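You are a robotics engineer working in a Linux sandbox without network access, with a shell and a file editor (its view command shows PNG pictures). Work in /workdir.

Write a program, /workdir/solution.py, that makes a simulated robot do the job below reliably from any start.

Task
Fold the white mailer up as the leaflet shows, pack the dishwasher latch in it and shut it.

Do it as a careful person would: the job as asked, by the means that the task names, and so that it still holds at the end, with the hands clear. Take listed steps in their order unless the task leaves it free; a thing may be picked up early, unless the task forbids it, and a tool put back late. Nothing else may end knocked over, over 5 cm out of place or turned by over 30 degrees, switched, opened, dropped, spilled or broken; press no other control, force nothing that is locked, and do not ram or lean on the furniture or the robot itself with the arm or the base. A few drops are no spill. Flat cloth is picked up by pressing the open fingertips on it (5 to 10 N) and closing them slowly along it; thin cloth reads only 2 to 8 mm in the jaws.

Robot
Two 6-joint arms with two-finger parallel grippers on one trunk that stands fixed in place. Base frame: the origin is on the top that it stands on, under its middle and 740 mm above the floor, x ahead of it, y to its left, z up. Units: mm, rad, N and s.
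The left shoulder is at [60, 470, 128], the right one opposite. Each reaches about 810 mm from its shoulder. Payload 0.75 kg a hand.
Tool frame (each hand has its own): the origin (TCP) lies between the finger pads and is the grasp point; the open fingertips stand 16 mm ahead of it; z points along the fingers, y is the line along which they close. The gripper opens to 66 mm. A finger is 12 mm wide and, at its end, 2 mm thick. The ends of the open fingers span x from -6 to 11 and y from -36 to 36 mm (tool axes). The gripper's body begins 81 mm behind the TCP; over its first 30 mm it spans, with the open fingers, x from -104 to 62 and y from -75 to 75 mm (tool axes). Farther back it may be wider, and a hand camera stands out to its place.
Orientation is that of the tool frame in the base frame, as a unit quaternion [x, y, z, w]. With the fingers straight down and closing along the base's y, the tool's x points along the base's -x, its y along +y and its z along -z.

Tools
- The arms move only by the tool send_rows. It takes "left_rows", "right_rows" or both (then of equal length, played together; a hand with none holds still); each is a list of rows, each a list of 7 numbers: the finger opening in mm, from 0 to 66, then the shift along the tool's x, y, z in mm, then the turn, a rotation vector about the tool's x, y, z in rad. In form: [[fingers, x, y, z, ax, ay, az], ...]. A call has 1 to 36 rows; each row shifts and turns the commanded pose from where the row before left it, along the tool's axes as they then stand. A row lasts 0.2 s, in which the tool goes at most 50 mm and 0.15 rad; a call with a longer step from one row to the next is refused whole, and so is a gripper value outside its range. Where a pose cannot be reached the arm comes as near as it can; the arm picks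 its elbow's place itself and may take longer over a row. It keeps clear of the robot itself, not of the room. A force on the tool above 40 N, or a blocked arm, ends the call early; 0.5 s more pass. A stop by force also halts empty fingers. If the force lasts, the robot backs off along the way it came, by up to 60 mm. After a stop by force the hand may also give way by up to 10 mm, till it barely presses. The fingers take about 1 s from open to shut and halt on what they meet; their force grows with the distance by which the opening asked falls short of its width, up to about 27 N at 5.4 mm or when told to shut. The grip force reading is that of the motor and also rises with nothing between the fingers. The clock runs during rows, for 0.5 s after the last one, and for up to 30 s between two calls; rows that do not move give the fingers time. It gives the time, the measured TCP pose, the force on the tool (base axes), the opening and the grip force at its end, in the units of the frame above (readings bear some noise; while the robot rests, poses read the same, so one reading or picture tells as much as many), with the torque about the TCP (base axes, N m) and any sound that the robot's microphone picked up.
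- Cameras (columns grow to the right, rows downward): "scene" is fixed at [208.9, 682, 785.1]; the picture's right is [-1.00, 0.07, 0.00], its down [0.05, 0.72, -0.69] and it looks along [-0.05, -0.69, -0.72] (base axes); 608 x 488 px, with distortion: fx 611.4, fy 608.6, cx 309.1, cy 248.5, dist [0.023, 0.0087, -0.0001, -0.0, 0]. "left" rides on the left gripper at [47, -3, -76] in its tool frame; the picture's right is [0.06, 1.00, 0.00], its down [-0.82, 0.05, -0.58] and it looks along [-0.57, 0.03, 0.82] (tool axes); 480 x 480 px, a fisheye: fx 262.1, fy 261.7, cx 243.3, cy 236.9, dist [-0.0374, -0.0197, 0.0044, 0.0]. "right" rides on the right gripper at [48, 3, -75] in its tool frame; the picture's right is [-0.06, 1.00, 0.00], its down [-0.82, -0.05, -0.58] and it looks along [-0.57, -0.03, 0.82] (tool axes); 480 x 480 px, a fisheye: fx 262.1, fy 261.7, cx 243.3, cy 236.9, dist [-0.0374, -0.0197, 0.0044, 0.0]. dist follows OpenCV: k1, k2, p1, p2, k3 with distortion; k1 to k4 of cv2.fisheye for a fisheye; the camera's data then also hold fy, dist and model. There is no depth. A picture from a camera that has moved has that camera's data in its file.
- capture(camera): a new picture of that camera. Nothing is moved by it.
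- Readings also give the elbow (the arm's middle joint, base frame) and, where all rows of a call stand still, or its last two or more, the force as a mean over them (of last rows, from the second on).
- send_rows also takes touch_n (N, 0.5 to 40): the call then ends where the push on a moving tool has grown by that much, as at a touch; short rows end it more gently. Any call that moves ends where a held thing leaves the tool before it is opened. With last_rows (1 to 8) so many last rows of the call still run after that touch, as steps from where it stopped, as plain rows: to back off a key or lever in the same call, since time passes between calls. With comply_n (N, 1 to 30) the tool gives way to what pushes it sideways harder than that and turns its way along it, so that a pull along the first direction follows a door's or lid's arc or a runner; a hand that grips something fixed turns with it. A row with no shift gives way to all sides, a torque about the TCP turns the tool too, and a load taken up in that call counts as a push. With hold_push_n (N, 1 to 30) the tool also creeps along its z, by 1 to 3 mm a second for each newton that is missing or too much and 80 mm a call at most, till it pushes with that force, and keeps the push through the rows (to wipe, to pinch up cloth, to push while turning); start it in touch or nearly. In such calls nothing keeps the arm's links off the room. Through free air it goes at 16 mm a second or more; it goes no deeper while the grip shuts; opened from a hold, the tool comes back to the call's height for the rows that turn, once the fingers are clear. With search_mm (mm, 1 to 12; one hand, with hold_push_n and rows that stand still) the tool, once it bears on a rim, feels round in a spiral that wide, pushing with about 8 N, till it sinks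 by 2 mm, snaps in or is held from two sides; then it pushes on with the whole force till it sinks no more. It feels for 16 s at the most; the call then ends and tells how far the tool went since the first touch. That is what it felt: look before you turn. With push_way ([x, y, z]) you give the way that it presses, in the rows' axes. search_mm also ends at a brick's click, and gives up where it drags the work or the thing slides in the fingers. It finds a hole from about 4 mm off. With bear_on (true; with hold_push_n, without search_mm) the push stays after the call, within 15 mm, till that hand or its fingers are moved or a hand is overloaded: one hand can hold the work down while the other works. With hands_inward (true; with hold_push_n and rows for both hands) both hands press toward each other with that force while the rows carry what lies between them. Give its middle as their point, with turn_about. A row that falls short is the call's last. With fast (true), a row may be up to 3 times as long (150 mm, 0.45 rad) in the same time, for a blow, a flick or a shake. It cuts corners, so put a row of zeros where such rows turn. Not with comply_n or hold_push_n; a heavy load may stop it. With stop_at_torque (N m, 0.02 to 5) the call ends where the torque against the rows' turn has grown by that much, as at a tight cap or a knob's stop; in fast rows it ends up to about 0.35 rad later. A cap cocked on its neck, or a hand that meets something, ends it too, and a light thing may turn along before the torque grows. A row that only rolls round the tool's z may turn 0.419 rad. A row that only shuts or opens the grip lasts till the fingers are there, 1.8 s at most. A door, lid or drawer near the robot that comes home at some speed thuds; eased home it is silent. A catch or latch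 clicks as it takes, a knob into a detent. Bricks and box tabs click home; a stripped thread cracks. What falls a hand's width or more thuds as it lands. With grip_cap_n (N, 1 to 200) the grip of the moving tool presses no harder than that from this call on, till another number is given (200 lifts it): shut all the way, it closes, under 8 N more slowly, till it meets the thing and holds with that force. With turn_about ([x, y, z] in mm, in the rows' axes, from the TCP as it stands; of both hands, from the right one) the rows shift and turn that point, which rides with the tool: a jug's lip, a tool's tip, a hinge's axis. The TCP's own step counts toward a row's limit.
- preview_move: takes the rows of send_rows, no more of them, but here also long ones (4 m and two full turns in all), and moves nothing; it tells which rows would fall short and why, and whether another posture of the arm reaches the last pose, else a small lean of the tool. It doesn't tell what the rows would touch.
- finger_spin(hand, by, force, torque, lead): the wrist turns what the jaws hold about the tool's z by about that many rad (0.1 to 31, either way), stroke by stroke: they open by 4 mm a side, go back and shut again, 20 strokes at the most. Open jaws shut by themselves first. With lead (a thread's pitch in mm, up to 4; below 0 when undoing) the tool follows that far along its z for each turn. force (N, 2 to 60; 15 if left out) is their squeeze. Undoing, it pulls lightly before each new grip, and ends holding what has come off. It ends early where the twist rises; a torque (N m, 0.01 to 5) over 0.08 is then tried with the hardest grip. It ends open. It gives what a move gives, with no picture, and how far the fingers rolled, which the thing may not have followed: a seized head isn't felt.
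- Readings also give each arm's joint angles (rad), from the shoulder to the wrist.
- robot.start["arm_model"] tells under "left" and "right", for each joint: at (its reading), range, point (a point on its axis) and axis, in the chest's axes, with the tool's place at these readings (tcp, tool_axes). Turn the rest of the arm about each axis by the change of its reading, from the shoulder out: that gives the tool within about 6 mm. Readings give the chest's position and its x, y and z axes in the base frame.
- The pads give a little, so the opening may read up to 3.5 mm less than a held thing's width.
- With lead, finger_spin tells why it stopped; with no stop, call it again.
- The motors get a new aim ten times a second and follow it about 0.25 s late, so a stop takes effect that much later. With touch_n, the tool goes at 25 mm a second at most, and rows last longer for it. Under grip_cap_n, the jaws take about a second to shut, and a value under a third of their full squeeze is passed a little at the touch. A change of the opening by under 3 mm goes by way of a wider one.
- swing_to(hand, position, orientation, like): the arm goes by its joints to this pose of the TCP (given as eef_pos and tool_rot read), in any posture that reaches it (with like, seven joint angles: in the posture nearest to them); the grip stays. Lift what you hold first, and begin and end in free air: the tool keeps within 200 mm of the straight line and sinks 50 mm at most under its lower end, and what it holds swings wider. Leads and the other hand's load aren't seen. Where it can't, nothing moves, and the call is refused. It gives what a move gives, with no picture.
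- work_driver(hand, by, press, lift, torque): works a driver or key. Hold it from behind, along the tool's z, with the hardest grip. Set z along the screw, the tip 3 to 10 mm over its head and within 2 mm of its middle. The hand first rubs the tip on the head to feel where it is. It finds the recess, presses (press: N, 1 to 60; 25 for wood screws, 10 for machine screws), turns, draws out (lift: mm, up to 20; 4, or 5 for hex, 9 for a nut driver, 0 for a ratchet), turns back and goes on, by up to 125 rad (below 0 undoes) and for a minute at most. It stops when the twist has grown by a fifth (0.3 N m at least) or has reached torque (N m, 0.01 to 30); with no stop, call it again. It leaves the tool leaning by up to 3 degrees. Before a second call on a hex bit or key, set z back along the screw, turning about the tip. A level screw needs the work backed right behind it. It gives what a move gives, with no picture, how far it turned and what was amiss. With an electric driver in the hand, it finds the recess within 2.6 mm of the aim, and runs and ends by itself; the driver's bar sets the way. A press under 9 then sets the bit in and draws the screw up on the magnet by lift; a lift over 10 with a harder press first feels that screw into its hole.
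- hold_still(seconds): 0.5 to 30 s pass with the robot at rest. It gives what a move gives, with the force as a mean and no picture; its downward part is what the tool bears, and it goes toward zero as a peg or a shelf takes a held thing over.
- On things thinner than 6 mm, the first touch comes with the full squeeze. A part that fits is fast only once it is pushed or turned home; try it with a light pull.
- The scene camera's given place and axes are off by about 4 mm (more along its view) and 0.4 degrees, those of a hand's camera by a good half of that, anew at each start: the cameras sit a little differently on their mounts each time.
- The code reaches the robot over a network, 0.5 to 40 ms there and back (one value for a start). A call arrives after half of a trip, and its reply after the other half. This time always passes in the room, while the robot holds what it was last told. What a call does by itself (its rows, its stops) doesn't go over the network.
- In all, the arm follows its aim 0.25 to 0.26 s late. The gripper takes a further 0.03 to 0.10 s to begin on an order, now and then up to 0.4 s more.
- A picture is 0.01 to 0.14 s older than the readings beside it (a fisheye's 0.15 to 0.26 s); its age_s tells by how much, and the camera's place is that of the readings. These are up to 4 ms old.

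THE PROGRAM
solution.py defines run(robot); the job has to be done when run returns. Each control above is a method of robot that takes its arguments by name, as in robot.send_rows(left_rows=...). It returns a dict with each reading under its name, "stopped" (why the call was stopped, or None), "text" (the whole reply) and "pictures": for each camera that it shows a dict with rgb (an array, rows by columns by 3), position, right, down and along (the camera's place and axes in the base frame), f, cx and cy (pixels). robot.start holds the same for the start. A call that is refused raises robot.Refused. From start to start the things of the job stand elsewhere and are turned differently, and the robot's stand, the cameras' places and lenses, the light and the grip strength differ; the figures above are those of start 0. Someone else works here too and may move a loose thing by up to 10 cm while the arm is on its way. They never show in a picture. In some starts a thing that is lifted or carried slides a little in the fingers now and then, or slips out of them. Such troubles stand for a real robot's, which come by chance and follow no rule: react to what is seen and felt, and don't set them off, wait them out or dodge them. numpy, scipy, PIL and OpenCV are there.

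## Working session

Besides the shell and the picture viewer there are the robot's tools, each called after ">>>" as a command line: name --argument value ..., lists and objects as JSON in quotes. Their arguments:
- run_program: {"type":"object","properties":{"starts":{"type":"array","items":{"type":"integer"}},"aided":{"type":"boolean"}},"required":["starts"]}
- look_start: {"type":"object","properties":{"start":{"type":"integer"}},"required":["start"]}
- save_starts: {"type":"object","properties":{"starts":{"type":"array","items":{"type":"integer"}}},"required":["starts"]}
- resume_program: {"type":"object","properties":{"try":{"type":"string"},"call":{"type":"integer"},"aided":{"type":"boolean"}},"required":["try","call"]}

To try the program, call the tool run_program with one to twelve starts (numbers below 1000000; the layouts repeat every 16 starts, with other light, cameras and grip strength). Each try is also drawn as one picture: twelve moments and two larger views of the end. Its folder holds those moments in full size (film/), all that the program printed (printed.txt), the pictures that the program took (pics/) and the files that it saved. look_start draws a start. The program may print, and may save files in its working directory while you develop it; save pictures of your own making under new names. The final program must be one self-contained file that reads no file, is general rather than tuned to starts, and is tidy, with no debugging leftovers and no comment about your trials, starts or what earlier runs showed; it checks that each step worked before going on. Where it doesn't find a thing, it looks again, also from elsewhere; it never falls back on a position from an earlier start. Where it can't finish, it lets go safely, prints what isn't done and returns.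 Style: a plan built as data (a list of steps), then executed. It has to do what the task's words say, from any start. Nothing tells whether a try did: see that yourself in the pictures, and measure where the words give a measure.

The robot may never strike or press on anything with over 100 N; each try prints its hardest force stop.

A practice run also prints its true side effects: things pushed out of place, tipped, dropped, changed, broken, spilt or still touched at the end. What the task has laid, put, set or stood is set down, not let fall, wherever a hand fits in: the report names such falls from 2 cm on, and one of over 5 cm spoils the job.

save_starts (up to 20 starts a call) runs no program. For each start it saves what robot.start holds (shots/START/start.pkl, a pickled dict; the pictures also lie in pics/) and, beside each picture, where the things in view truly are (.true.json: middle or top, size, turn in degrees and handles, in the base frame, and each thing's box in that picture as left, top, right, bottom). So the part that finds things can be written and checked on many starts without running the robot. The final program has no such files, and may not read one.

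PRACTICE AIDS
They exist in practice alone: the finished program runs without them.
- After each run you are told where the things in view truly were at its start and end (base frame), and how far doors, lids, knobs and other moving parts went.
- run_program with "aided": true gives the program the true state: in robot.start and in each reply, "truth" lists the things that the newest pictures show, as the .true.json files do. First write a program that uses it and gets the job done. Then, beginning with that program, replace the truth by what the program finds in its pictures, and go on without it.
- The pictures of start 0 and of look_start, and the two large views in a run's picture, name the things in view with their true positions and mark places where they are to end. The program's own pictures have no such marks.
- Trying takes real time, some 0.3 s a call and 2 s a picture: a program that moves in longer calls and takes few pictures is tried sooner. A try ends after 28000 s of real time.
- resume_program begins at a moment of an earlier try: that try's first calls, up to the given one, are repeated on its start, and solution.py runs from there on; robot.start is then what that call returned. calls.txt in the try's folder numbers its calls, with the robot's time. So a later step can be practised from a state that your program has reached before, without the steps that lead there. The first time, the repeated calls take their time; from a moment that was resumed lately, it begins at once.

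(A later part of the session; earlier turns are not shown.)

```bash
cd /workdir; cat dev.py dry.py coll.py clr.py; cat t13.py vt.py
```

```text
import numpy as np, time, pickle, cv2, os
from scipy.spatial.transform import Rotation as Rot
np.set_printoptions(precision=1,suppress=True,linewidth=200)
def Rz(a): return Rot.from_euler('z',a,degrees=True).as_matrix()
def Ry(a): return Rot.from_euler('y',a,degrees=True).as_matrix()
def Rx(a): return Rot.from_euler('x',a,degrees=True).as_matrix()
def unit(v): v=np.asarray(v,float); return v/np.linalg.norm(v)
def frame(z,x):
    z=unit(z); x=np.asarray(x,float); x=unit(x-z*(x@z)); return np.stack([x,np.cross(z,x),z],1)
def pose(r,h): return np.array(r[h+'_eef_pos']), Rot.from_quat(r[h+'_tool_rot']).as_matrix()
class Dev:
    def __init__(s,robot):
        s.robot=robot; s.r=robot.start
        s.cmd={h:pose(s.r,h) for h in('left','right')}; s.g={h:66 for h in s.cmd}
    def rows(s,h,way,step,ang):
        p,R=s.cmd[h]; out=[]
        for p1,R1,g in way:
            p1=np.asarray(p1,float)
            rv=Rot.from_matrix(R.T@R1).as_rotvec()
            n=max(1,int(np.ceil(max(np.linalg.norm(p1-p)/step,np.linalg.norm(rv)/ang))))
            for i in range(n):
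                Ri=R@Rot.from_rotvec(rv*i/n).as_matrix()
                out.append([float(g),*map(float,Ri.T@(p1-p)/n),*map(float,rv/n)])
            p,R=p1,R1
        s.cmd[h]=(p,R); s.g[h]=g
        return out
    def go(s,step=40,ang=0.14,kw={},**ways):
        rows={h:s.rows(h,w,step,ang) for h,w in ways.items()}
        n=max(map(len,rows.values()))
        for h in rows: rows[h]+=[[s.g[h],0,0,0,0,0,0]]*(n-len(rows[h]))
        for i in range(0,n,36):
            s.r=s.robot.send_rows(**{h+'_rows':v[i:i+36] for h,v in rows.items()},**kw)
            if s.r['stopped']: print('STOP',s.r['stopped'])
        return s.r
    def show(s,h,tag=''):
        p,R=pose(s.r,h); pc,Rc=s.cmd[h]
        print(tag,h,'read',p,'err',p-pc,np.degrees(Rot.from_matrix(R@Rc.T).as_rotvec()),'F',s.r[h+'_ft_force'],'gap',s.r[h+'_finger_gap'])
def T(r): return {t['name'].replace('white mailer ',''):t for t in r['truth']}
def mframe(r):
    m=T(r)['white mailer']; return np.array([*m['centre'][:2],0.]),Rz(m['yaw']-90)
def angs(r):
    t=T(r); m=t.get('white mailer',{}); c=m.get('centre',[0,0,0])
    return f"({c[0]:.0f},{c[1]:.0f}) y{m.get('yaw',0)-90:.0f}"+(f" t{m['tilt']}" if m.get('tilt') else '')+' '+' '.join(f"{''.join(w[0] for w in k.split()).upper()}={v['now']:.0f}" for k,v in sorted(t.items()) if 'now' in v and abs(v['now'])>=1.5)
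def I(v): return '['+' '.join(f'{x:.0f}' for x in v)+']'
"""dry.py START : runs solution.py against a fake robot (kinematics only)"""
import sys,json,pickle,runpy,os,numpy as np,kin,core,coll
from scipy.spatial.transform import Rotation as Rot
from geo import truths
import model
core.GIVE=core.GIVE*0
def _grid(p):
    a,b=p.min(0),p.max(0); g=np.stack(np.meshgrid(*[np.linspace(a[i]+.01,b[i]-.01,int((b[i]-a[i])/5)+2) for i in(0,1)]),-1).reshape(-1,2); g=g[model.inside(p,g)]; return np.c_[g,np.full(len(g),1.5)]
GRID={n:_grid(p['poly']) for n,p in model.PANELS.items()}
POSES=[]
class Fake:
    card=None
    def touch(s,out):
        if s.card is None: return
        c,M,ang,skip=s.card; F=model.frames(ang)
        for h in kin.SIDE:
            p,R=kin.fk(h,s.q[h]+s.dq[h]); g=s.r[h+'_finger_gap']; _,_,names,B=coll.cl(g); k=[i for i,n in enumerate(names) if not n.endswith(('_0','_1','_2'))]
            if abs(s.q[h][4])<.22: out[h,'singular']=min(out.get((h,'singular'),(99,)),(abs(np.degrees(s.q[h][4])),'q4'))
            z,part=coll.table(p,R,g)
            if z<6: out[h,'table']=min(out.get((h,'table'),(99,)),(z,part))
            for n,P in GRID.items():
                if n.startswith(skip): continue
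                Q=((P@F[n][0].T+F[n][1])@M.T+c-p)@R; Q=Q[np.linalg.norm(Q-[0,0,-60],axis=1)<170]
                if not len(Q): continue
                d=coll.sdf(Q,B[k]).min(0)-1.5
                if d.min()<5: out[h,n]=min(out.get((h,n),(99,)),(d.min(),names[k[d.argmin()]]))
    def tell(s,out):
        if out: print('call',s.n,s.tag,'; '.join(f'{h[0].upper()}.{v[1]}-{n} {v[0]:.0f}' for (h,n),v in out.items()))
    tag=''
    class Refused(Exception): pass
    def __init__(s,i):
        s.start=pickle.load(open(f'/workdir/shots/{i}/start.pkl','rb')); s.start['truth']=list(truths(i).values()); s.r=dict(s.start); s.n=0; s.t=0; s.r['dry']=s.start['dry']=True
        s.q={h:kin.joints(s.r,h) for h in kin.SIDE}; s.cmd={h:kin.fk(h,s.q[h]-core.sag_band(h,s.q[h])[0]) for h in kin.SIDE}
        s.dq={h:np.radians(core.DQ.get(i,{}).get(h,np.zeros(6))) for h in kin.SIDE}
    def set(s,h,near=None):
        sol=kin.ik(h,*s.cmd[h])
        if not sol: print('cmd out of reach',h,s.cmd[h][0]); return
        q=min(sol,key=lambda a:abs(a-(s.q[h] if near is None else near)).sum()); q=q+core.sag_band(h,q)[0]; s.q[h]=q; p,R=kin.fk(h,q)
        s.r[h+'_eef_pos']=p.tolist(); s.r[h+'_tool_rot']=Rot.from_matrix(R).as_quat().tolist(); s.r[h+'_joint angles']=np.insert(q,2,0).tolist()
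    def clear(s):
        a=[(*kin.fk(h,s.q[h]+s.dq[h]),s.r[h+'_finger_gap']) for h in kin.SIDE]; return coll.hands(*a[0],*a[1])
    def send_rows(s,**kw):
        s.n+=1; worst=(99,''); out={}
        for i in range(max(len(kw.get(h+'_rows',[])) for h in kin.SIDE)):
          for h in kin.SIDE:
            if h+'_rows' in kw:
                r=kw[h+'_rows'][i]
                assert np.linalg.norm(r[1:4])<=50 and np.linalg.norm(r[4:])<=.15,r
                p,R=s.cmd[h]; s.cmd[h]=(p+R@r[1:4],R@Rot.from_rotvec(r[4:]).as_matrix()); s.set(h); s.r[h+'_finger_gap']=r[0]
          worst=min(worst,s.clear()); s.touch(out); POSES.extend((s.tag,h,s.q[h]+s.dq[h],s.r[h+'_finger_gap']) for h in kin.SIDE)
        s.tell(out)
        if worst[0]<12: print('call',s.n,s.tag,'hands near %.0f %s'%worst)
        return dict(s.r)
    def swing_to(s,hand,position,orientation,like=None):
        s.n+=1; q0=s.q[hand]; s.cmd[hand]=(np.array(position),Rot.from_quat(orientation).as_matrix()); s.set(hand,np.delete(like,2) if like else None); q1=s.q[hand]; out={}; worst=(99,'')
        for f in np.linspace(0,1,16): s.q[hand]=q0+f*(q1-q0); s.touch(out); worst=min(worst,s.clear())
        s.tell({(h,'SWING '+n):v for (h,n),v in out.items() if n!='singular'})
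        if worst[0]<12: print('swing',s.n,s.tag,'hands near %.0f %s'%worst)
        return dict(s.r)
    def place(s,c,yaw): pass
    def capture(s,camera): return dict(s.r)
    def hold_still(s,seconds): return dict(s.r)
f=Fake(int(sys.argv[1])); run=runpy.run_path('/workdir/solution.py')['run']; os.chdir('/workdir/tmp'); run(f); print('dry ok',f.n,'calls')
pickle.dump(POSES,open('/workdir/tmp/poses.pkl','wb'))
"""offline clearance model of the two hands"""
import numpy as np, kin
def boxes(gap):
    B={'rail':((-35,-75,-105),(25,75,-72)),'block':((-112,-30,-140),(-35,30,-79)),'eye':((25,-20,-110),(66,20,-66)),'wrist':((-35,-35,-235),(35,35,-105))}
    for s in(1,-1):
        for k,d in enumerate(range(0,88,8)):
            w=min(6+d*.29,26); a=gap/2+d*.07; t=gap/2+2+min(d,70)*.42; y=sorted((s*a,s*t))
            B[f'finger{s}_{k}']=((2.5-w,y[0],16-d-8),(2.5+w,y[1],16-d))
    return list(B),np.array(list(B.values()),float)
def cloud(gap):
    names,B=boxes(gap); P=[];N=[]
    for n,(a,b) in zip(names,B):
        g=np.stack(np.meshgrid(*[np.linspace(a[i],b[i],max(2,int((b[i]-a[i])/10)+2)) for i in range(3)]),-1).reshape(-1,3)
        g=g[((g==a)|(g==b)).any(1)]; P.append(g); N+=[n]*len(g)
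    return np.vstack(P),np.array(N)
_C={}
def cl(gap):
    k=int(gap/3+.5)*3
    if k not in _C: _C[k]=(*cloud(k),*boxes(k))
    return _C[k]
def sdf(P,B):
    c=B.mean(1); h=(B[:,1]-B[:,0])/2; d=abs(P[:,None]-c)-h
    return np.linalg.norm(np.maximum(d,0),axis=2)+np.minimum(d.max(2),0)
def hands(pl,Rl,gl,pr,Rr,gr):
    P,N,_,_=cl(gl); _,_,names,B=cl(gr)
    Q=(P@Rl.T+pl-pr)@Rr; k=np.linalg.norm(Q-[0,0,-90],axis=1)<220
    if not k.any(): return 99,''
    d=sdf(Q[k],B); i,j=np.unravel_index(d.argmin(),d.shape); return d[i,j],f'L.{N[k][i]}-R.{names[j]}'
def table(p,R,g):
    P,N,_,_=cl(g); k=P[:,2]<-15; z=P[k]@R[2]+p[2]; return z.min(),N[k][z.argmin()]
import numpy as np, model, coll
from job import *
def _grid(p):
    a,b=p.min(0),p.max(0); g=np.stack(np.meshgrid(*[np.linspace(a[i]+.01,b[i]-.01,int((b[i]-a[i])/5)+2) for i in(0,1)]),-1).reshape(-1,2); g=g[model.inside(p,g)]; return np.c_[g,np.full(len(g),1.5)]
GRID={n:_grid(p['poly']) for n,p in model.PANELS.items()}
def clear(w,ang,skip=(),k0=2):
    F=model.frames(ang); _,_,names,B=coll.cl(w.gap); k=[i for i,n in enumerate(names) if not(n.startswith('finger') and int(n.split('_')[1])<k0)]
    z,part=coll.table(w.tcp,w.R,w.gap); best=(z-3,part+'-table')
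    for n,P in GRID.items():
        if n.startswith(skip): continue
        Q=(P@F[n][0].T+F[n][1]-w.tcp)@w.R; d=coll.sdf(Q,B[k]).min(0)-1.5; best=min(best,(d.min(),names[k[d.argmin()]]+'-'+n))
    return best
from vt import *
out={}
for f in sorted(glob.glob('runs/06[45]_*/log.pkl')):
    arms,S,tr=load(f); t0=time.time(); sg=[]
    F=[search_blank(s) for tag,s in S[:2]]; place=max(F,key=lambda a:a[0])[1]; print(f,[(round(a,2),np.array(b)) for a,b in F])
    bad=[]
    for tag,s in S:
        if tag=='s2': continue
        n=sum(x.shot.arm is s.arm for x in sg)
        g=sight_blank(s,[place]+([search_blank(s)[1]] if n<3 else []))
        if g is None: bad.append((s.arm.hand,tag)); continue
        sg.append(g); place,m=calibrate(arms,sg,place)
    t=tr['white mailer']; print('  ',np.array(place),t['centre'],t['yaw']-90,'misfit',m.round(1),'bad',bad,'t',round(time.time()-t0))
    for h in SIDE: print('  ',np.degrees(arms[h].offsets),arms[h].mount[:3],np.degrees(arms[h].mount[3:]))
    out[f]={h:(arms[h].offsets,arms[h].mount) for h in SIDE}
pickle.dump(out,open('tmp/cal2.pkl','wb'))
import pickle,glob,time,sys
exec(open('/workdir/src/p1.py').read()+open('/workdir/src/p2.py').read())
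np.set_printoptions(precision=2,suppress=True,linewidth=200)
class A:
    def __init__(s,h): s.hand=h; s.offsets=np.zeros(6); s.mount=np.zeros(6)
def load(f):
    L=pickle.load(open(f,'rb')); arms={h:A(h) for h in SIDE}; S=[]
    for h,tag,q,r,pic in L: arms[h].q=q; S.append((tag,Shot(arms[h],pic)))
    tr={t['name']:t for e in L for t in e[3]['truth']}
    return arms,S,tr
```

```bash
cd /workdir; ls runs | tail -12; ls runs/062_start9 runs/062_start9/pics runs/062_start9/film; ls -la --time-style=full-iso runs | tail -14; ls runs/065_start4/pics | head -50; cat mont.py
```

```text
062_start9
063_start0
063_start12
063_start14
063_start4
063_start7
063_start9
064_start12
065_start0
065_start4
065_start7
065_start9
runs/062_start9:
calls.txt
film
film.png
log.txt
pics
printed.txt
solution.py

runs/062_start9/film:
00_606s.png
01_606s.png
02_638s.png
03_638s.png
04_638s.png
05_641s.png
06_641s.png
07_690s.png
08_690s.png
09_690s.png
10_704s.png
11_704s.png

runs/062_start9/pics:
353_scene.json
353_scene.png
368_left.json
368_left.png
369_right.json
369_right.png
drwxr-xr-x  4 agent agent 4096 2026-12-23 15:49:37.805486958 +0000 060_start9
drwxr-xr-x  4 agent agent 4096 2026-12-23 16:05:00.685445512 +0000 061_start9
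drwxr-xr-x  4 agent agent 4096 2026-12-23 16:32:29.649371459 +0000 062_start9
drwxr-xr-x  4 agent agent 4096 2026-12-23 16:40:38.713349496 +0000 063_start0
drwxr-xr-x  4 agent agent 4096 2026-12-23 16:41:22.741347519 +0000 063_start12
drwxr-xr-x  4 agent agent 4096 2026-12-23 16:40:35.849349624 +0000 063_start14
drwxr-xr-x  4 agent agent 4096 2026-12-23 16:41:21.677347566 +0000 063_start4
drwxr-xr-x  4 agent agent 4096 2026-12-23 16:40:37.085349569 +0000 063_start7
drwxr-xr-x  4 agent agent 4096 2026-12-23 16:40:40.113349433 +0000 063_start9
drwxr-xr-x  4 agent agent 4096 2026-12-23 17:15:06.373256640 +0000 064_start12
drwxr-xr-x  4 agent agent 4096 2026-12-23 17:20:06.229243173 +0000 065_start0
drwxr-xr-x  4 agent agent 4096 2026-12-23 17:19:26.225244970 +0000 065_start4
drwxr-xr-x  4 agent agent 4096 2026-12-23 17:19:54.049243720 +0000 065_start7
drwxr-xr-x  4 agent agent 4096 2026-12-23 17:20:13.657242840 +0000 065_start9
000_left.json
000_left.png
000_right.json
000_right.png
000_scene.json
000_scene.png
004_left.json
004_left.png
007_right.json
007_right.png
010_left.json
010_left.png
012_right.json
012_right.png
017_left.json
017_left.png
021_left.json
021_left.png
024_left.json
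024_left.png
028_left.json
028_left.png
031_left.json
031_left.png
035_left.json
035_left.png
038_left.json
038_left.png
042_left.json
042_left.png
045_left.json
045_left.png
049_left.json
049_left.png
053_right.json
053_right.png
057_right.json
057_right.png
061_right.json
061_right.png
065_right.json
065_right.png
068_right.json
068_right.png
072_right.json
072_right.png
import sys,cv2,numpy as np,glob
# mont.py out cols scale files...
out,cols,sc=sys.argv[1],int(sys.argv[2]),float(sys.argv[3])
fs=sys.argv[4:]
ims=[]
for f in fs:
    im=cv2.imread(f); im=cv2.resize(im,None,fx=sc,fy=sc,interpolation=cv2.INTER_CUBIC if sc>1 else cv2.INTER_AREA)
    cv2.putText(im,f.split('/')[-1][:-4],(3,14),0,0.5,(0,255,255),1); ims.append(im)
H=max(i.shape[0] for i in ims);W=max(i.shape[1] for i in ims)
ims=[cv2.copyMakeBorder(i,0,H-i.shape[0],0,W-i.shape[1],0) for i in ims]
while len(ims)%cols: ims.append(ims[0]*0)
cv2.imwrite(out,np.vstack([np.hstack(ims[i:i+cols]) for i in range(0,len(ims),cols)]))
```

View /workdir/start0/pics/000_scene.png

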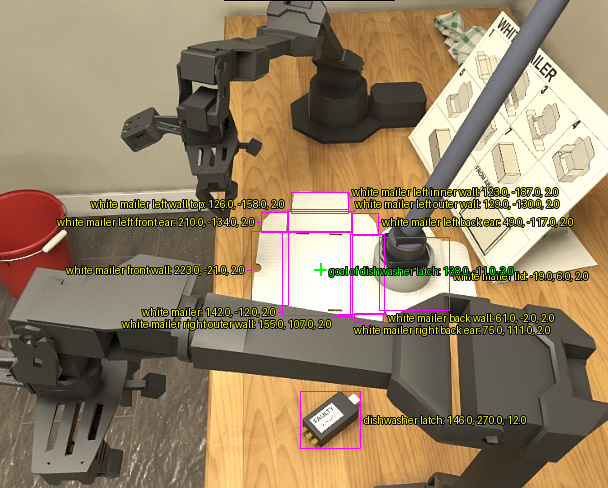

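```bash
cd /workdir; python3 mont.py tmp/m.png 4 0.75 runs/065_start{0,4,7,9}/pics/004_left.png runs/065_start{0,4,7,9}/pics/007_right.png; cat runs/062_start9/calls.txt | tail -5; grep -n "^--" runs/0{38,42,43,45,56,58,59,60,61,62}_start9/log.txt | head -40
```

```text
318 664.2 s send_rows
319 689.7 s hold_still
320 691.0 s send_rows
321 693.1 s send_rows
322 703.7 s hold_still
runs/038_start9/log.txt:1:-- to_edge after call 1
runs/038_start9/log.txt:3:-- front_up after call 11
runs/038_start9/log.txt:26:-- end after call 49
runs/042_start9/log.txt:1:-- back_up after call 32
runs/042_start9/log.txt:7:-- back_over after call 50
runs/043_start9/log.txt:1:-- back_over after call 53
runs/043_start9/log.txt:7:-- to_b after call 61
runs/045_start9/log.txt:1:-- to_b after call 64
runs/045_start9/log.txt:4:-- ears_p after call 74
runs/045_start9/log.txt:17:-- end after call 96
runs/056_start9/log.txt:1:-- test after call 152
runs/056_start9/log.txt:6:-- end after call 161
runs/058_start9/log.txt:1:-- over_p after call 128
runs/058_start9/log.txt:15:-- to_c after call 152
runs/058_start9/log.txt:18:-- ears_m after call 159
runs/058_start9/log.txt:30:-- side_m after call 179
runs/058_start9/log.txt:41:-- over_m after call 203
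runs/058_start9/log.txt:55:-- end after call 219
runs/059_start9/log.txt:1:-- wing_m after call 222
runs/059_start9/log.txt:13:-- end after call 237
runs/060_start9/log.txt:1:-- to_d after call 240
runs/060_start9/log.txt:4:-- wing_p after call 250
runs/060_start9/log.txt:16:-- pack after call 266
runs/060_start9/log.txt:21:-- tuck after call 278
runs/060_start9/log.txt:28:-- lid_down after call 290
runs/060_start9/log.txt:36:-- end after call 302
runs/061_start9/log.txt:1:-- tuck after call 281
runs/061_start9/log.txt:12:-- shut after call 298
runs/061_start9/log.txt:28:-- end after call 317
runs/062_start9/log.txt:1:-- shut after call 301
runs/062_start9/log.txt:18:-- end after call 322[ WARN:0@0.073] global loadsave.cpp:275 findDecoder imread_('runs/065_start7/pics/007_right.png'): can't open/read file: check file path/integrity
Traceback (most recent call last):
  File "/workdir/mont.py", line 7, in <module>
    im=cv2.imread(f); im=cv2.resize(im,None,fx=sc,fy=sc,interpolation=cv2.INTER_CUBIC if sc>1 else cv2.INTER_AREA)
                         ~~~~~~~~~~^^^^^^^^^^^^^^^^^^^^^^^^^^^^^^^^^^^^^^^^^^^^^^^^^^^^^^^^^^^^^^^^^^^^^^^^^^^^^^^
cv2.error: OpenCV(4.12.0) /io/opencv/modules/imgproc/src/resize.cpp:4208: error: (-215:Assertion failed) !ssize.empty() in function 'resize'
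```

View /workdir/tmp/m.png

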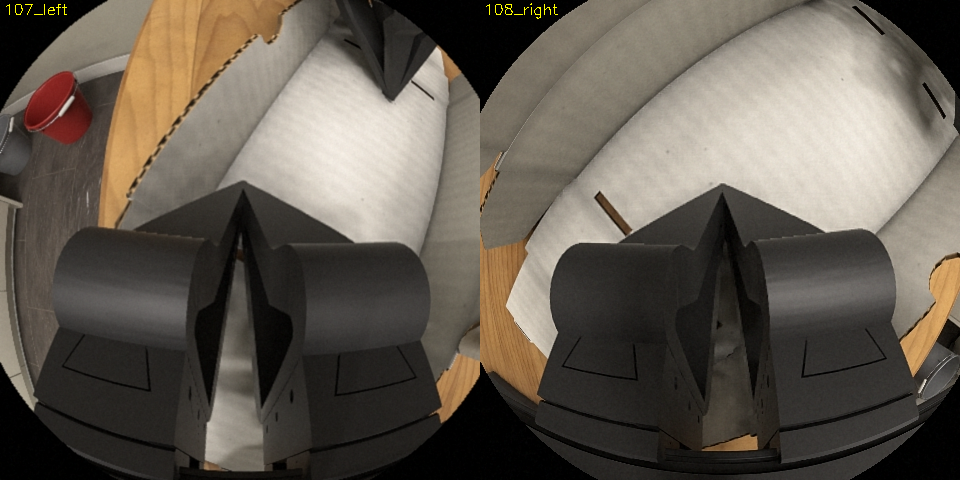

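```bash
cd /workdir; f=""; for s in 0 4 7 9; do f="$f $(ls runs/065_start$s/pics/*_left.png | sed -n 2p)"; done; for s in 0 4 7 9; do f="$f $(ls runs/065_start$s/pics/*_right.png | sed -n 2p)"; done; python3 mont.py tmp/m.png 4 0.8 $f; cat runs/062_start9/log.txt; cat runs/058_start9/log.txt | cut -c1-170 | head -60
```

```text
-- shut after call 301
at [0 2 0] [0 0 0] (194,-33) y-25 BW=92 FW=88 LBE=90 LFE=90 LIW=98 LLW=93 LOW=90 LWT=81 L=26 RFE=90 RIW=96 ROW=90 TF=43
(32, 46) [1 2 0] [1 0 -0] (194,-33) y-25 BW=92 FW=88 LBE=90 LFE=90 LIW=98 LLW=93 LOW=90 LWT=81 L=31 RFE=90 RIW=96 ROW=90 TF=43
(44, 56) [0 2 0] [0 -0 -1] (194,-33) y-25 BW=92 FW=88 LBE=90 LFE=90 LIW=98 LLW=93 LOW=90 LWT=81 L=43 RFE=90 RIW=96 ROW=90 TF=52
(50, 70) [0 2 0] [1 -0 -1] (194,-33) y-25 BW=92 FW=88 LBE=90 LFE=90 LIW=98 LLW=93 LOW=90 LWT=81 L=50 RFE=90 RIW=96 ROW=90 TF=64
(53, 85) [0 2 0] [1 -0 -1] (194,-33) y-25 BW=92 FW=88 LBE=90 LFE=90 LIW=98 LLW=93 LOW=90 LWT=81 L=53 RFE=90 RIW=96 ROW=90 TF=81
(55, 100) [0 2 0] [4 -0 -2] (194,-33) y-25 BW=92 FW=88 LBE=90 LFE=90 LIW=98 LLW=93 LOW=90 LWT=81 L=56 RFE=90 RIW=96 ROW=90 TF=91
(57, 112) [0 2 0] [4 -2 -3] (193,-33) y-26 BW=92 FW=88 LBE=90 LFE=90 LIW=98 LLW=93 LOW=90 LWT=81 L=58 RFE=90 RIW=96 ROW=90 TF=102
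(65, 112) [0 2 0] [2 -2 -1] (193,-33) y-26 BW=92 FW=88 LBE=90 LFE=90 LIW=98 LLW=93 LOW=90 LWT=81 L=65 RFE=90 RIW=96 ROW=90 TF=104
(70, 111) [-0 2 -0] [1 -2 -1] (193,-33) y-26 BW=92 FW=88 LBE=90 LFE=90 LIW=98 LLW=93 LOW=90 LWT=81 L=69 RFE=90 RIW=96 ROW=90 TF=104
in [0 2 -0] [-0 -2 -0] (192,-33) y-26 BW=92 FW=87 LBE=90 LFE=90 LIW=98 LLW=93 LOW=90 LWT=81 L=70 RFE=90 RIW=96 ROW=90 TF=101
open [0 2 -0] [-4 -1 1] (192,-33) y-26 BW=92 FW=87 LFE=90 LIW=98 LLW=93 LOW=90 LWT=81 L=72 RFE=90 RIW=96 RLW=96 ROW=90 RWT=83 TF=99
80 [0 2 -0] [-4 0 -1] (192,-33) y-26 BW=92 FW=87 LFE=90 LIW=98 LLW=93 LOW=90 LWT=81 L=78 RFE=90 RIW=96 RLW=96 ROW=90 RWT=83 TF=97
shut [0 2 -0] [-2 -4 -3] (192,-33) y-26 BW=92 FW=87 LFE=90 LIW=98 LLW=93 LOW=90 LWT=81 L=91 RFE=90 RIW=96 RLW=96 ROW=90 RWT=83 TF=88
rel [-0 2 -0] [-0 1 0] (192,-33) y-26 BW=92 FW=87 LFE=90 LIW=98 LLW=93 LOW=90 LWT=81 L=91 RFE=90 RIW=96 RLW=96 ROW=90 RWT=83 TF=88
free [1 -0 -2] [0 0 1] (192,-33) y-26 BW=92 FW=87 LFE=90 LIW=98 LLW=93 LOW=90 LWT=81 L=91 RFE=90 RIW=96 RLW=96 ROW=90 RWT=83 TF=88
end [2 -0 2] [0 1 4] (192,-33) y-26 BW=92 FW=87 LFE=90 LIW=98 LLW=93 LOW=90 LWT=81 L=91 RFE=90 RIW=96 RLW=96 ROW=90 RWT=83 TF=88
-- end after call 322
-- over_p after call 128
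under [-0 -0 1] [-2 -5 -0] (215,-109) y-24 BW=82 FW=81 LLW=4 RBE=91 RFE=78 RLW=3 ROW=19 RWT=58
87 [3 3 -0] [-2 -5 -0] (215,-109) y-24 BW=82 FW=80 LLW=4 RBE=91 RFE=88 RLW=3 ROW=84 RWT=58
64 [2 -1 2] [-2 -5 -0] (215,-109) y-24 BW=82 FW=80 LLW=4 RBE=91 RFE=90 RLW=3 ROW=86 RWT=60
82 [1 1 -2] [-2 -5 -0] (215,-109) y-24 BW=82 FW=80 LLW=4 RBE=91 RFE=90 RIW=4 RLW=3 ROW=81 RWT=83
98 [0 1 -0] [-2 -5 -0] (215,-109) y-24 BW=82 FW=81 LLW=4 RBE=91 RFE=87 RIW=24 RLW=3 ROW=81 RWT=79
120 [-0 1 -4] [-2 -5 -0] (215,-109) y-24 BW=83 FW=84 LLW=4 RBE=89 RFE=89 RIW=38 RLW=3 ROW=87 RWT=88
145 [-1 -2 -3] [1 1 0] (215,-111) y-24 BW=85 FW=84 LLW=4 RBE=90 RFE=90 RIW=61 RLW=3 ROW=89 RWT=93
162 [-2 -2 -5] [1 1 1] (215,-110) y-24 BW=85 FW=85 LLW=4 RBE=90 RFE=90 RIW=65 RLW=3 ROW=89 RWT=94
180 [-2 -1 -4] [1 1 1] (214,-111) y-24 BW=85 FW=85 LLW=4 RBE=90 RFE=90 RIW=109 RLW=3 ROW=90 RWT=71
8.3
open [-1 1 -1] [1 1 1] (214,-110) y-24 BW=85 FW=85 LLW=4 RBE=90 RFE=90 RIW=101 RLW=3 ROW=90 RWT=78
seated [-0 2 -2] [1 2 3] (214,-110) y-24 BW=85 FW=85 LLW=4 RBE=89 RFE=89 RIW=98 RLW=3 ROW=90 RWT=81
free [3 2 -0] [1 2 3] (214,-110) y-24 BW=85 FW=85 LLW=4 RBE=89 RFE=89 RIW=98 RLW=3 ROW=90 RWT=81
-- to_c after call 152
lifted [0 1 -3] [0 1 1] (214,-109) y-24 BW=85 FW=85 LLW=4 RBE=90 RFE=90 RIW=100 RLW=3 ROW=90 RWT=81
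carried [0 -1 -1] [1 -0 1] (222,-4) y24 BW=85 FW=85 LLW=4 RBE=89 RFE=89 RIW=98 RLW=3 ROW=90 RWT=81
-- ears_m after call 159
hold [2 1 2] [1 -6 -0] (222,-4) y24 BW=85 FW=85 LLW=4 RBE=89 RFE=89 RIW=98 RLW=3 ROW=90 RWT=81
at [-1 -1 0] [1 -6 -1] (222,-4) y24 BW=85 FW=85 RBE=89 RFE=89 RIW=98 RLW=3 ROW=90 RWT=81
90 [-0 1 -1] [1 -6 -0] (222,-4) y24 BW=85 FW=85 LFE=91 LLW=4 RBE=89 RFE=89 RIW=98 ROW=90 RWT=81
held [0 1 0] [1 -6 -1] (222,-4) y24 BW=85 FW=85 LFE=156 LLW=4 RBE=89 RFE=89 RIW=98 ROW=90 RWT=81
rel [-1 0 -1] [1 -6 -1] (222,-4) y24 BW=85 FW=85 LFE=93 RBE=89 RFE=89 RIW=98 RLW=3 ROW=90 RWT=81
at [-1 0 -0] [1 -6 -1] (222,-4) y24 BW=85 FW=85 LFE=93 LLW=4 RBE=89 RFE=89 RIW=98 ROW=90 RWT=81
90 [0 -0 -0] [1 -6 -1] (222,-4) y24 BW=85 FW=85 LFE=93 LLW=4 RBE=89 RFE=89 RIW=98 ROW=90 RWT=81
held [-1 -2 0] [1 -6 -1] (222,-4) y24 BW=85 FW=84 LFE=93 LLW=4 RBE=89 RFE=89 RIW=98 ROW=90 RWT=81
rel [-1 0 -0] [1 -6 -1] (222,-4) y24 BW=85 FW=84 LFE=75 LLW=4 RBE=89 RFE=89 RIW=98 ROW=90 RWT=81
nudged [-2 -1 -1] [1 -5 -1] (222,-5) y24 BW=89 FW=84 LFE=75 LLW=17 L=5 RBE=90 RFE=89 RIW=98 RLW=3 ROW=90 RWT=81
free [0 0 -0] [1 1 -1] (222,-5) y24 BW=89 FW=84 LLW=7 RBE=90 RFE=89 RIW=98 RLW=3 ROW=90 RWT=81
-- side_m after call 179
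lifted [-2 -1 -0] [1 -1 -1] (221,-3) y24 t8 BW=89 FW=84 LFE=75 RBE=90 RFE=90 RIW=99 RLW=3 ROW=90 RWT=82
down [0 0 0] [-1 -0 -0] (219,-6) y24 t1 BW=89 FW=84 LFE=75 LIW=3 LLW=7 LOW=8 LWT=4 RBE=90 RFE=90 RIW=99 RLW=3 ROW=90 RWT=82
hold [1 -0 1] [1 -7 -1] (219,-4) y24 BW=89 FW=84 LFE=75 LIW=4 LLW=7 LOW=10 LWT=5 RBE=90 RFE=90 RIW=97 ROW=90 RWT=82
raised [-1 0 -0] [1 -6 -1] (219,-4) y24 BW=89 FW=84 LFE=75 LIW=5 LLW=7 LOW=16 LWT=6 RBE=90 RFE=90 RIW=97 ROW=90 RWT=82
grasp [2 2 -1] [1 -7 -0] (219,-4) y24 BW=89 FW=84 LFE=75 LIW=5 LLW=7 LOW=24 LWT=12 RBE=90 RFE=90 RIW=97 ROW=90 RWT=82
65 [2 1 2] [1 -7 -0] (220,-4) y24 BW=89 FW=84 LFE=75 LIW=5 LLW=7 LOW=21 LWT=39 RBE=90 RFE=90 RIW=97 ROW=90 RWT=82
crease [2 -3 2] [1 -7 -1] (220,-4) y24 BW=89 FW=84 LFE=75 LIW=5 LLW=7 LOW=7 LWT=101 RBE=90 RFE=90 RIW=97 ROW=90 RWT=82
up [2 2 -1] [1 -6 -0] (220,-5) y24 BW=89 FW=84 LBE=93 LFE=81 LLW=7 LOW=48 LWT=60 RBE=90 RFE=90 RIW=97 ROW=90 RWT=82
open [0 -0 0] [1 -6 -0] (220,-5) y24 BW=89 FW=84 LBE=93 LFE=81 LLW=7 LOW=20 LWT=59 RBE=90 RFE=90 RIW=97 ROW=90 RWT=82
rel [2 0 1] [1 -6 -0] (220,-5) y24 BW=89 FW=84 LFE=81 LLW=7 LOW=20 LWT=59 RBE=90 RFE=90 RIW=97 ROW=90 RWT=82
-- over_m after call 203
under [0 -1 -0] [3 -5 -1] (220,-5) y24 BW=89 FW=84 LBE=93 LFE=81 LLW=7 LOW=20 LWT=59 RBE=90 RFE=90 RIW=97 ROW=90 RWT=82
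87 [1 2 -1] [3 -5 -1] (220,-5) y24 BW=89 FW=84 LBE=93 LFE=88 LLW=7 LOW=84 LWT=59 RBE=90 RFE=90 RIW=97 ROW=90 RWT=82
64 [2 -1 2] [3 -5 -1] (220,-5) y24 BW=89 FW=84 LBE=93 LFE=90 LLW=7 LOW=86 LWT=59 RBE=90 RFE=89 RIW=97 ROW=90 RWT=82
82 [1 0 -1] [3 -5 -1] (220,-5) y24 BW=89 FW=84 LBE=93 LFE=90 LIW=3 LLW=7 LOW=84 LWT=81 RBE=90 RFE=89 RIW=97 ROW=90 RWT=82
98 [-1 0 -1] [3 -5 -1] (219,-5) y24 BW=89 FW=85 LBE=93 LFE=91 LIW=12 LLW=7 LOW=82 LWT=91 RBE=90 RFE=89 RIW=97 ROW=90 RWT=82
120 [-1 -3 2] [3 -5 -1] (219,-5) y24 BW=89 FW=87 LBE=93 LFE=106 LIW=28 LLW=7 LOW=91 LWT=83 RBE=90 RFE=90 RIW=97 ROW=90 RWT=82
145 [-1 -4 -2] [-0 -0 0] (219,-2) y24 FW=88 LBE=90 LFE=90 LIW=54 LLW=7 LOW=89 LWT=98 RFE=90 RIW=97 RLW=3 ROW=90 RWT=82
162 [-2 -3 -3] [-0 1 1] (219,-4) y24 FW=88 LBE=90 LFE=90 LIW=61 LOW=89 LWT=98 RFE=90 RIW=97 RLW=3 ROW=90 RWT=82
180 [-1 -1 -3] [-0 1 1] (219,-4) y25 FW=88 LBE=90 LFE=90 LIW=110 LOW=90 LWT=70 RFE=90 RIW=97 RLW=3 ROW=90 RWT=82
8.3
open [-1 1 0] [-0 1 2] (220,-4) y25 FW=88 LBE=90 LFE=90 LIW=100 LOW=90 LWT=79 RFE=90 RIW=97 RLW=3 ROW=90 RWT=82
seated [-1 2 -1] [-1 1 3] (220,-4) y25 LBE=90 LFE=90 LIW=98 LLW=7 LOW=90 LWT=81 RFE=90 RIW=97 RLW=3 ROW=90 RWT=82
free [1 1 -0] [-1 2 3] (220,-5) y24 LBE=90 LFE=90 LIW=98 LLW=7 LOW=90 LWT=81 RFE=90 RIW=97 RLW=3 ROW=90 RWT=82
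-- end after call 219
```

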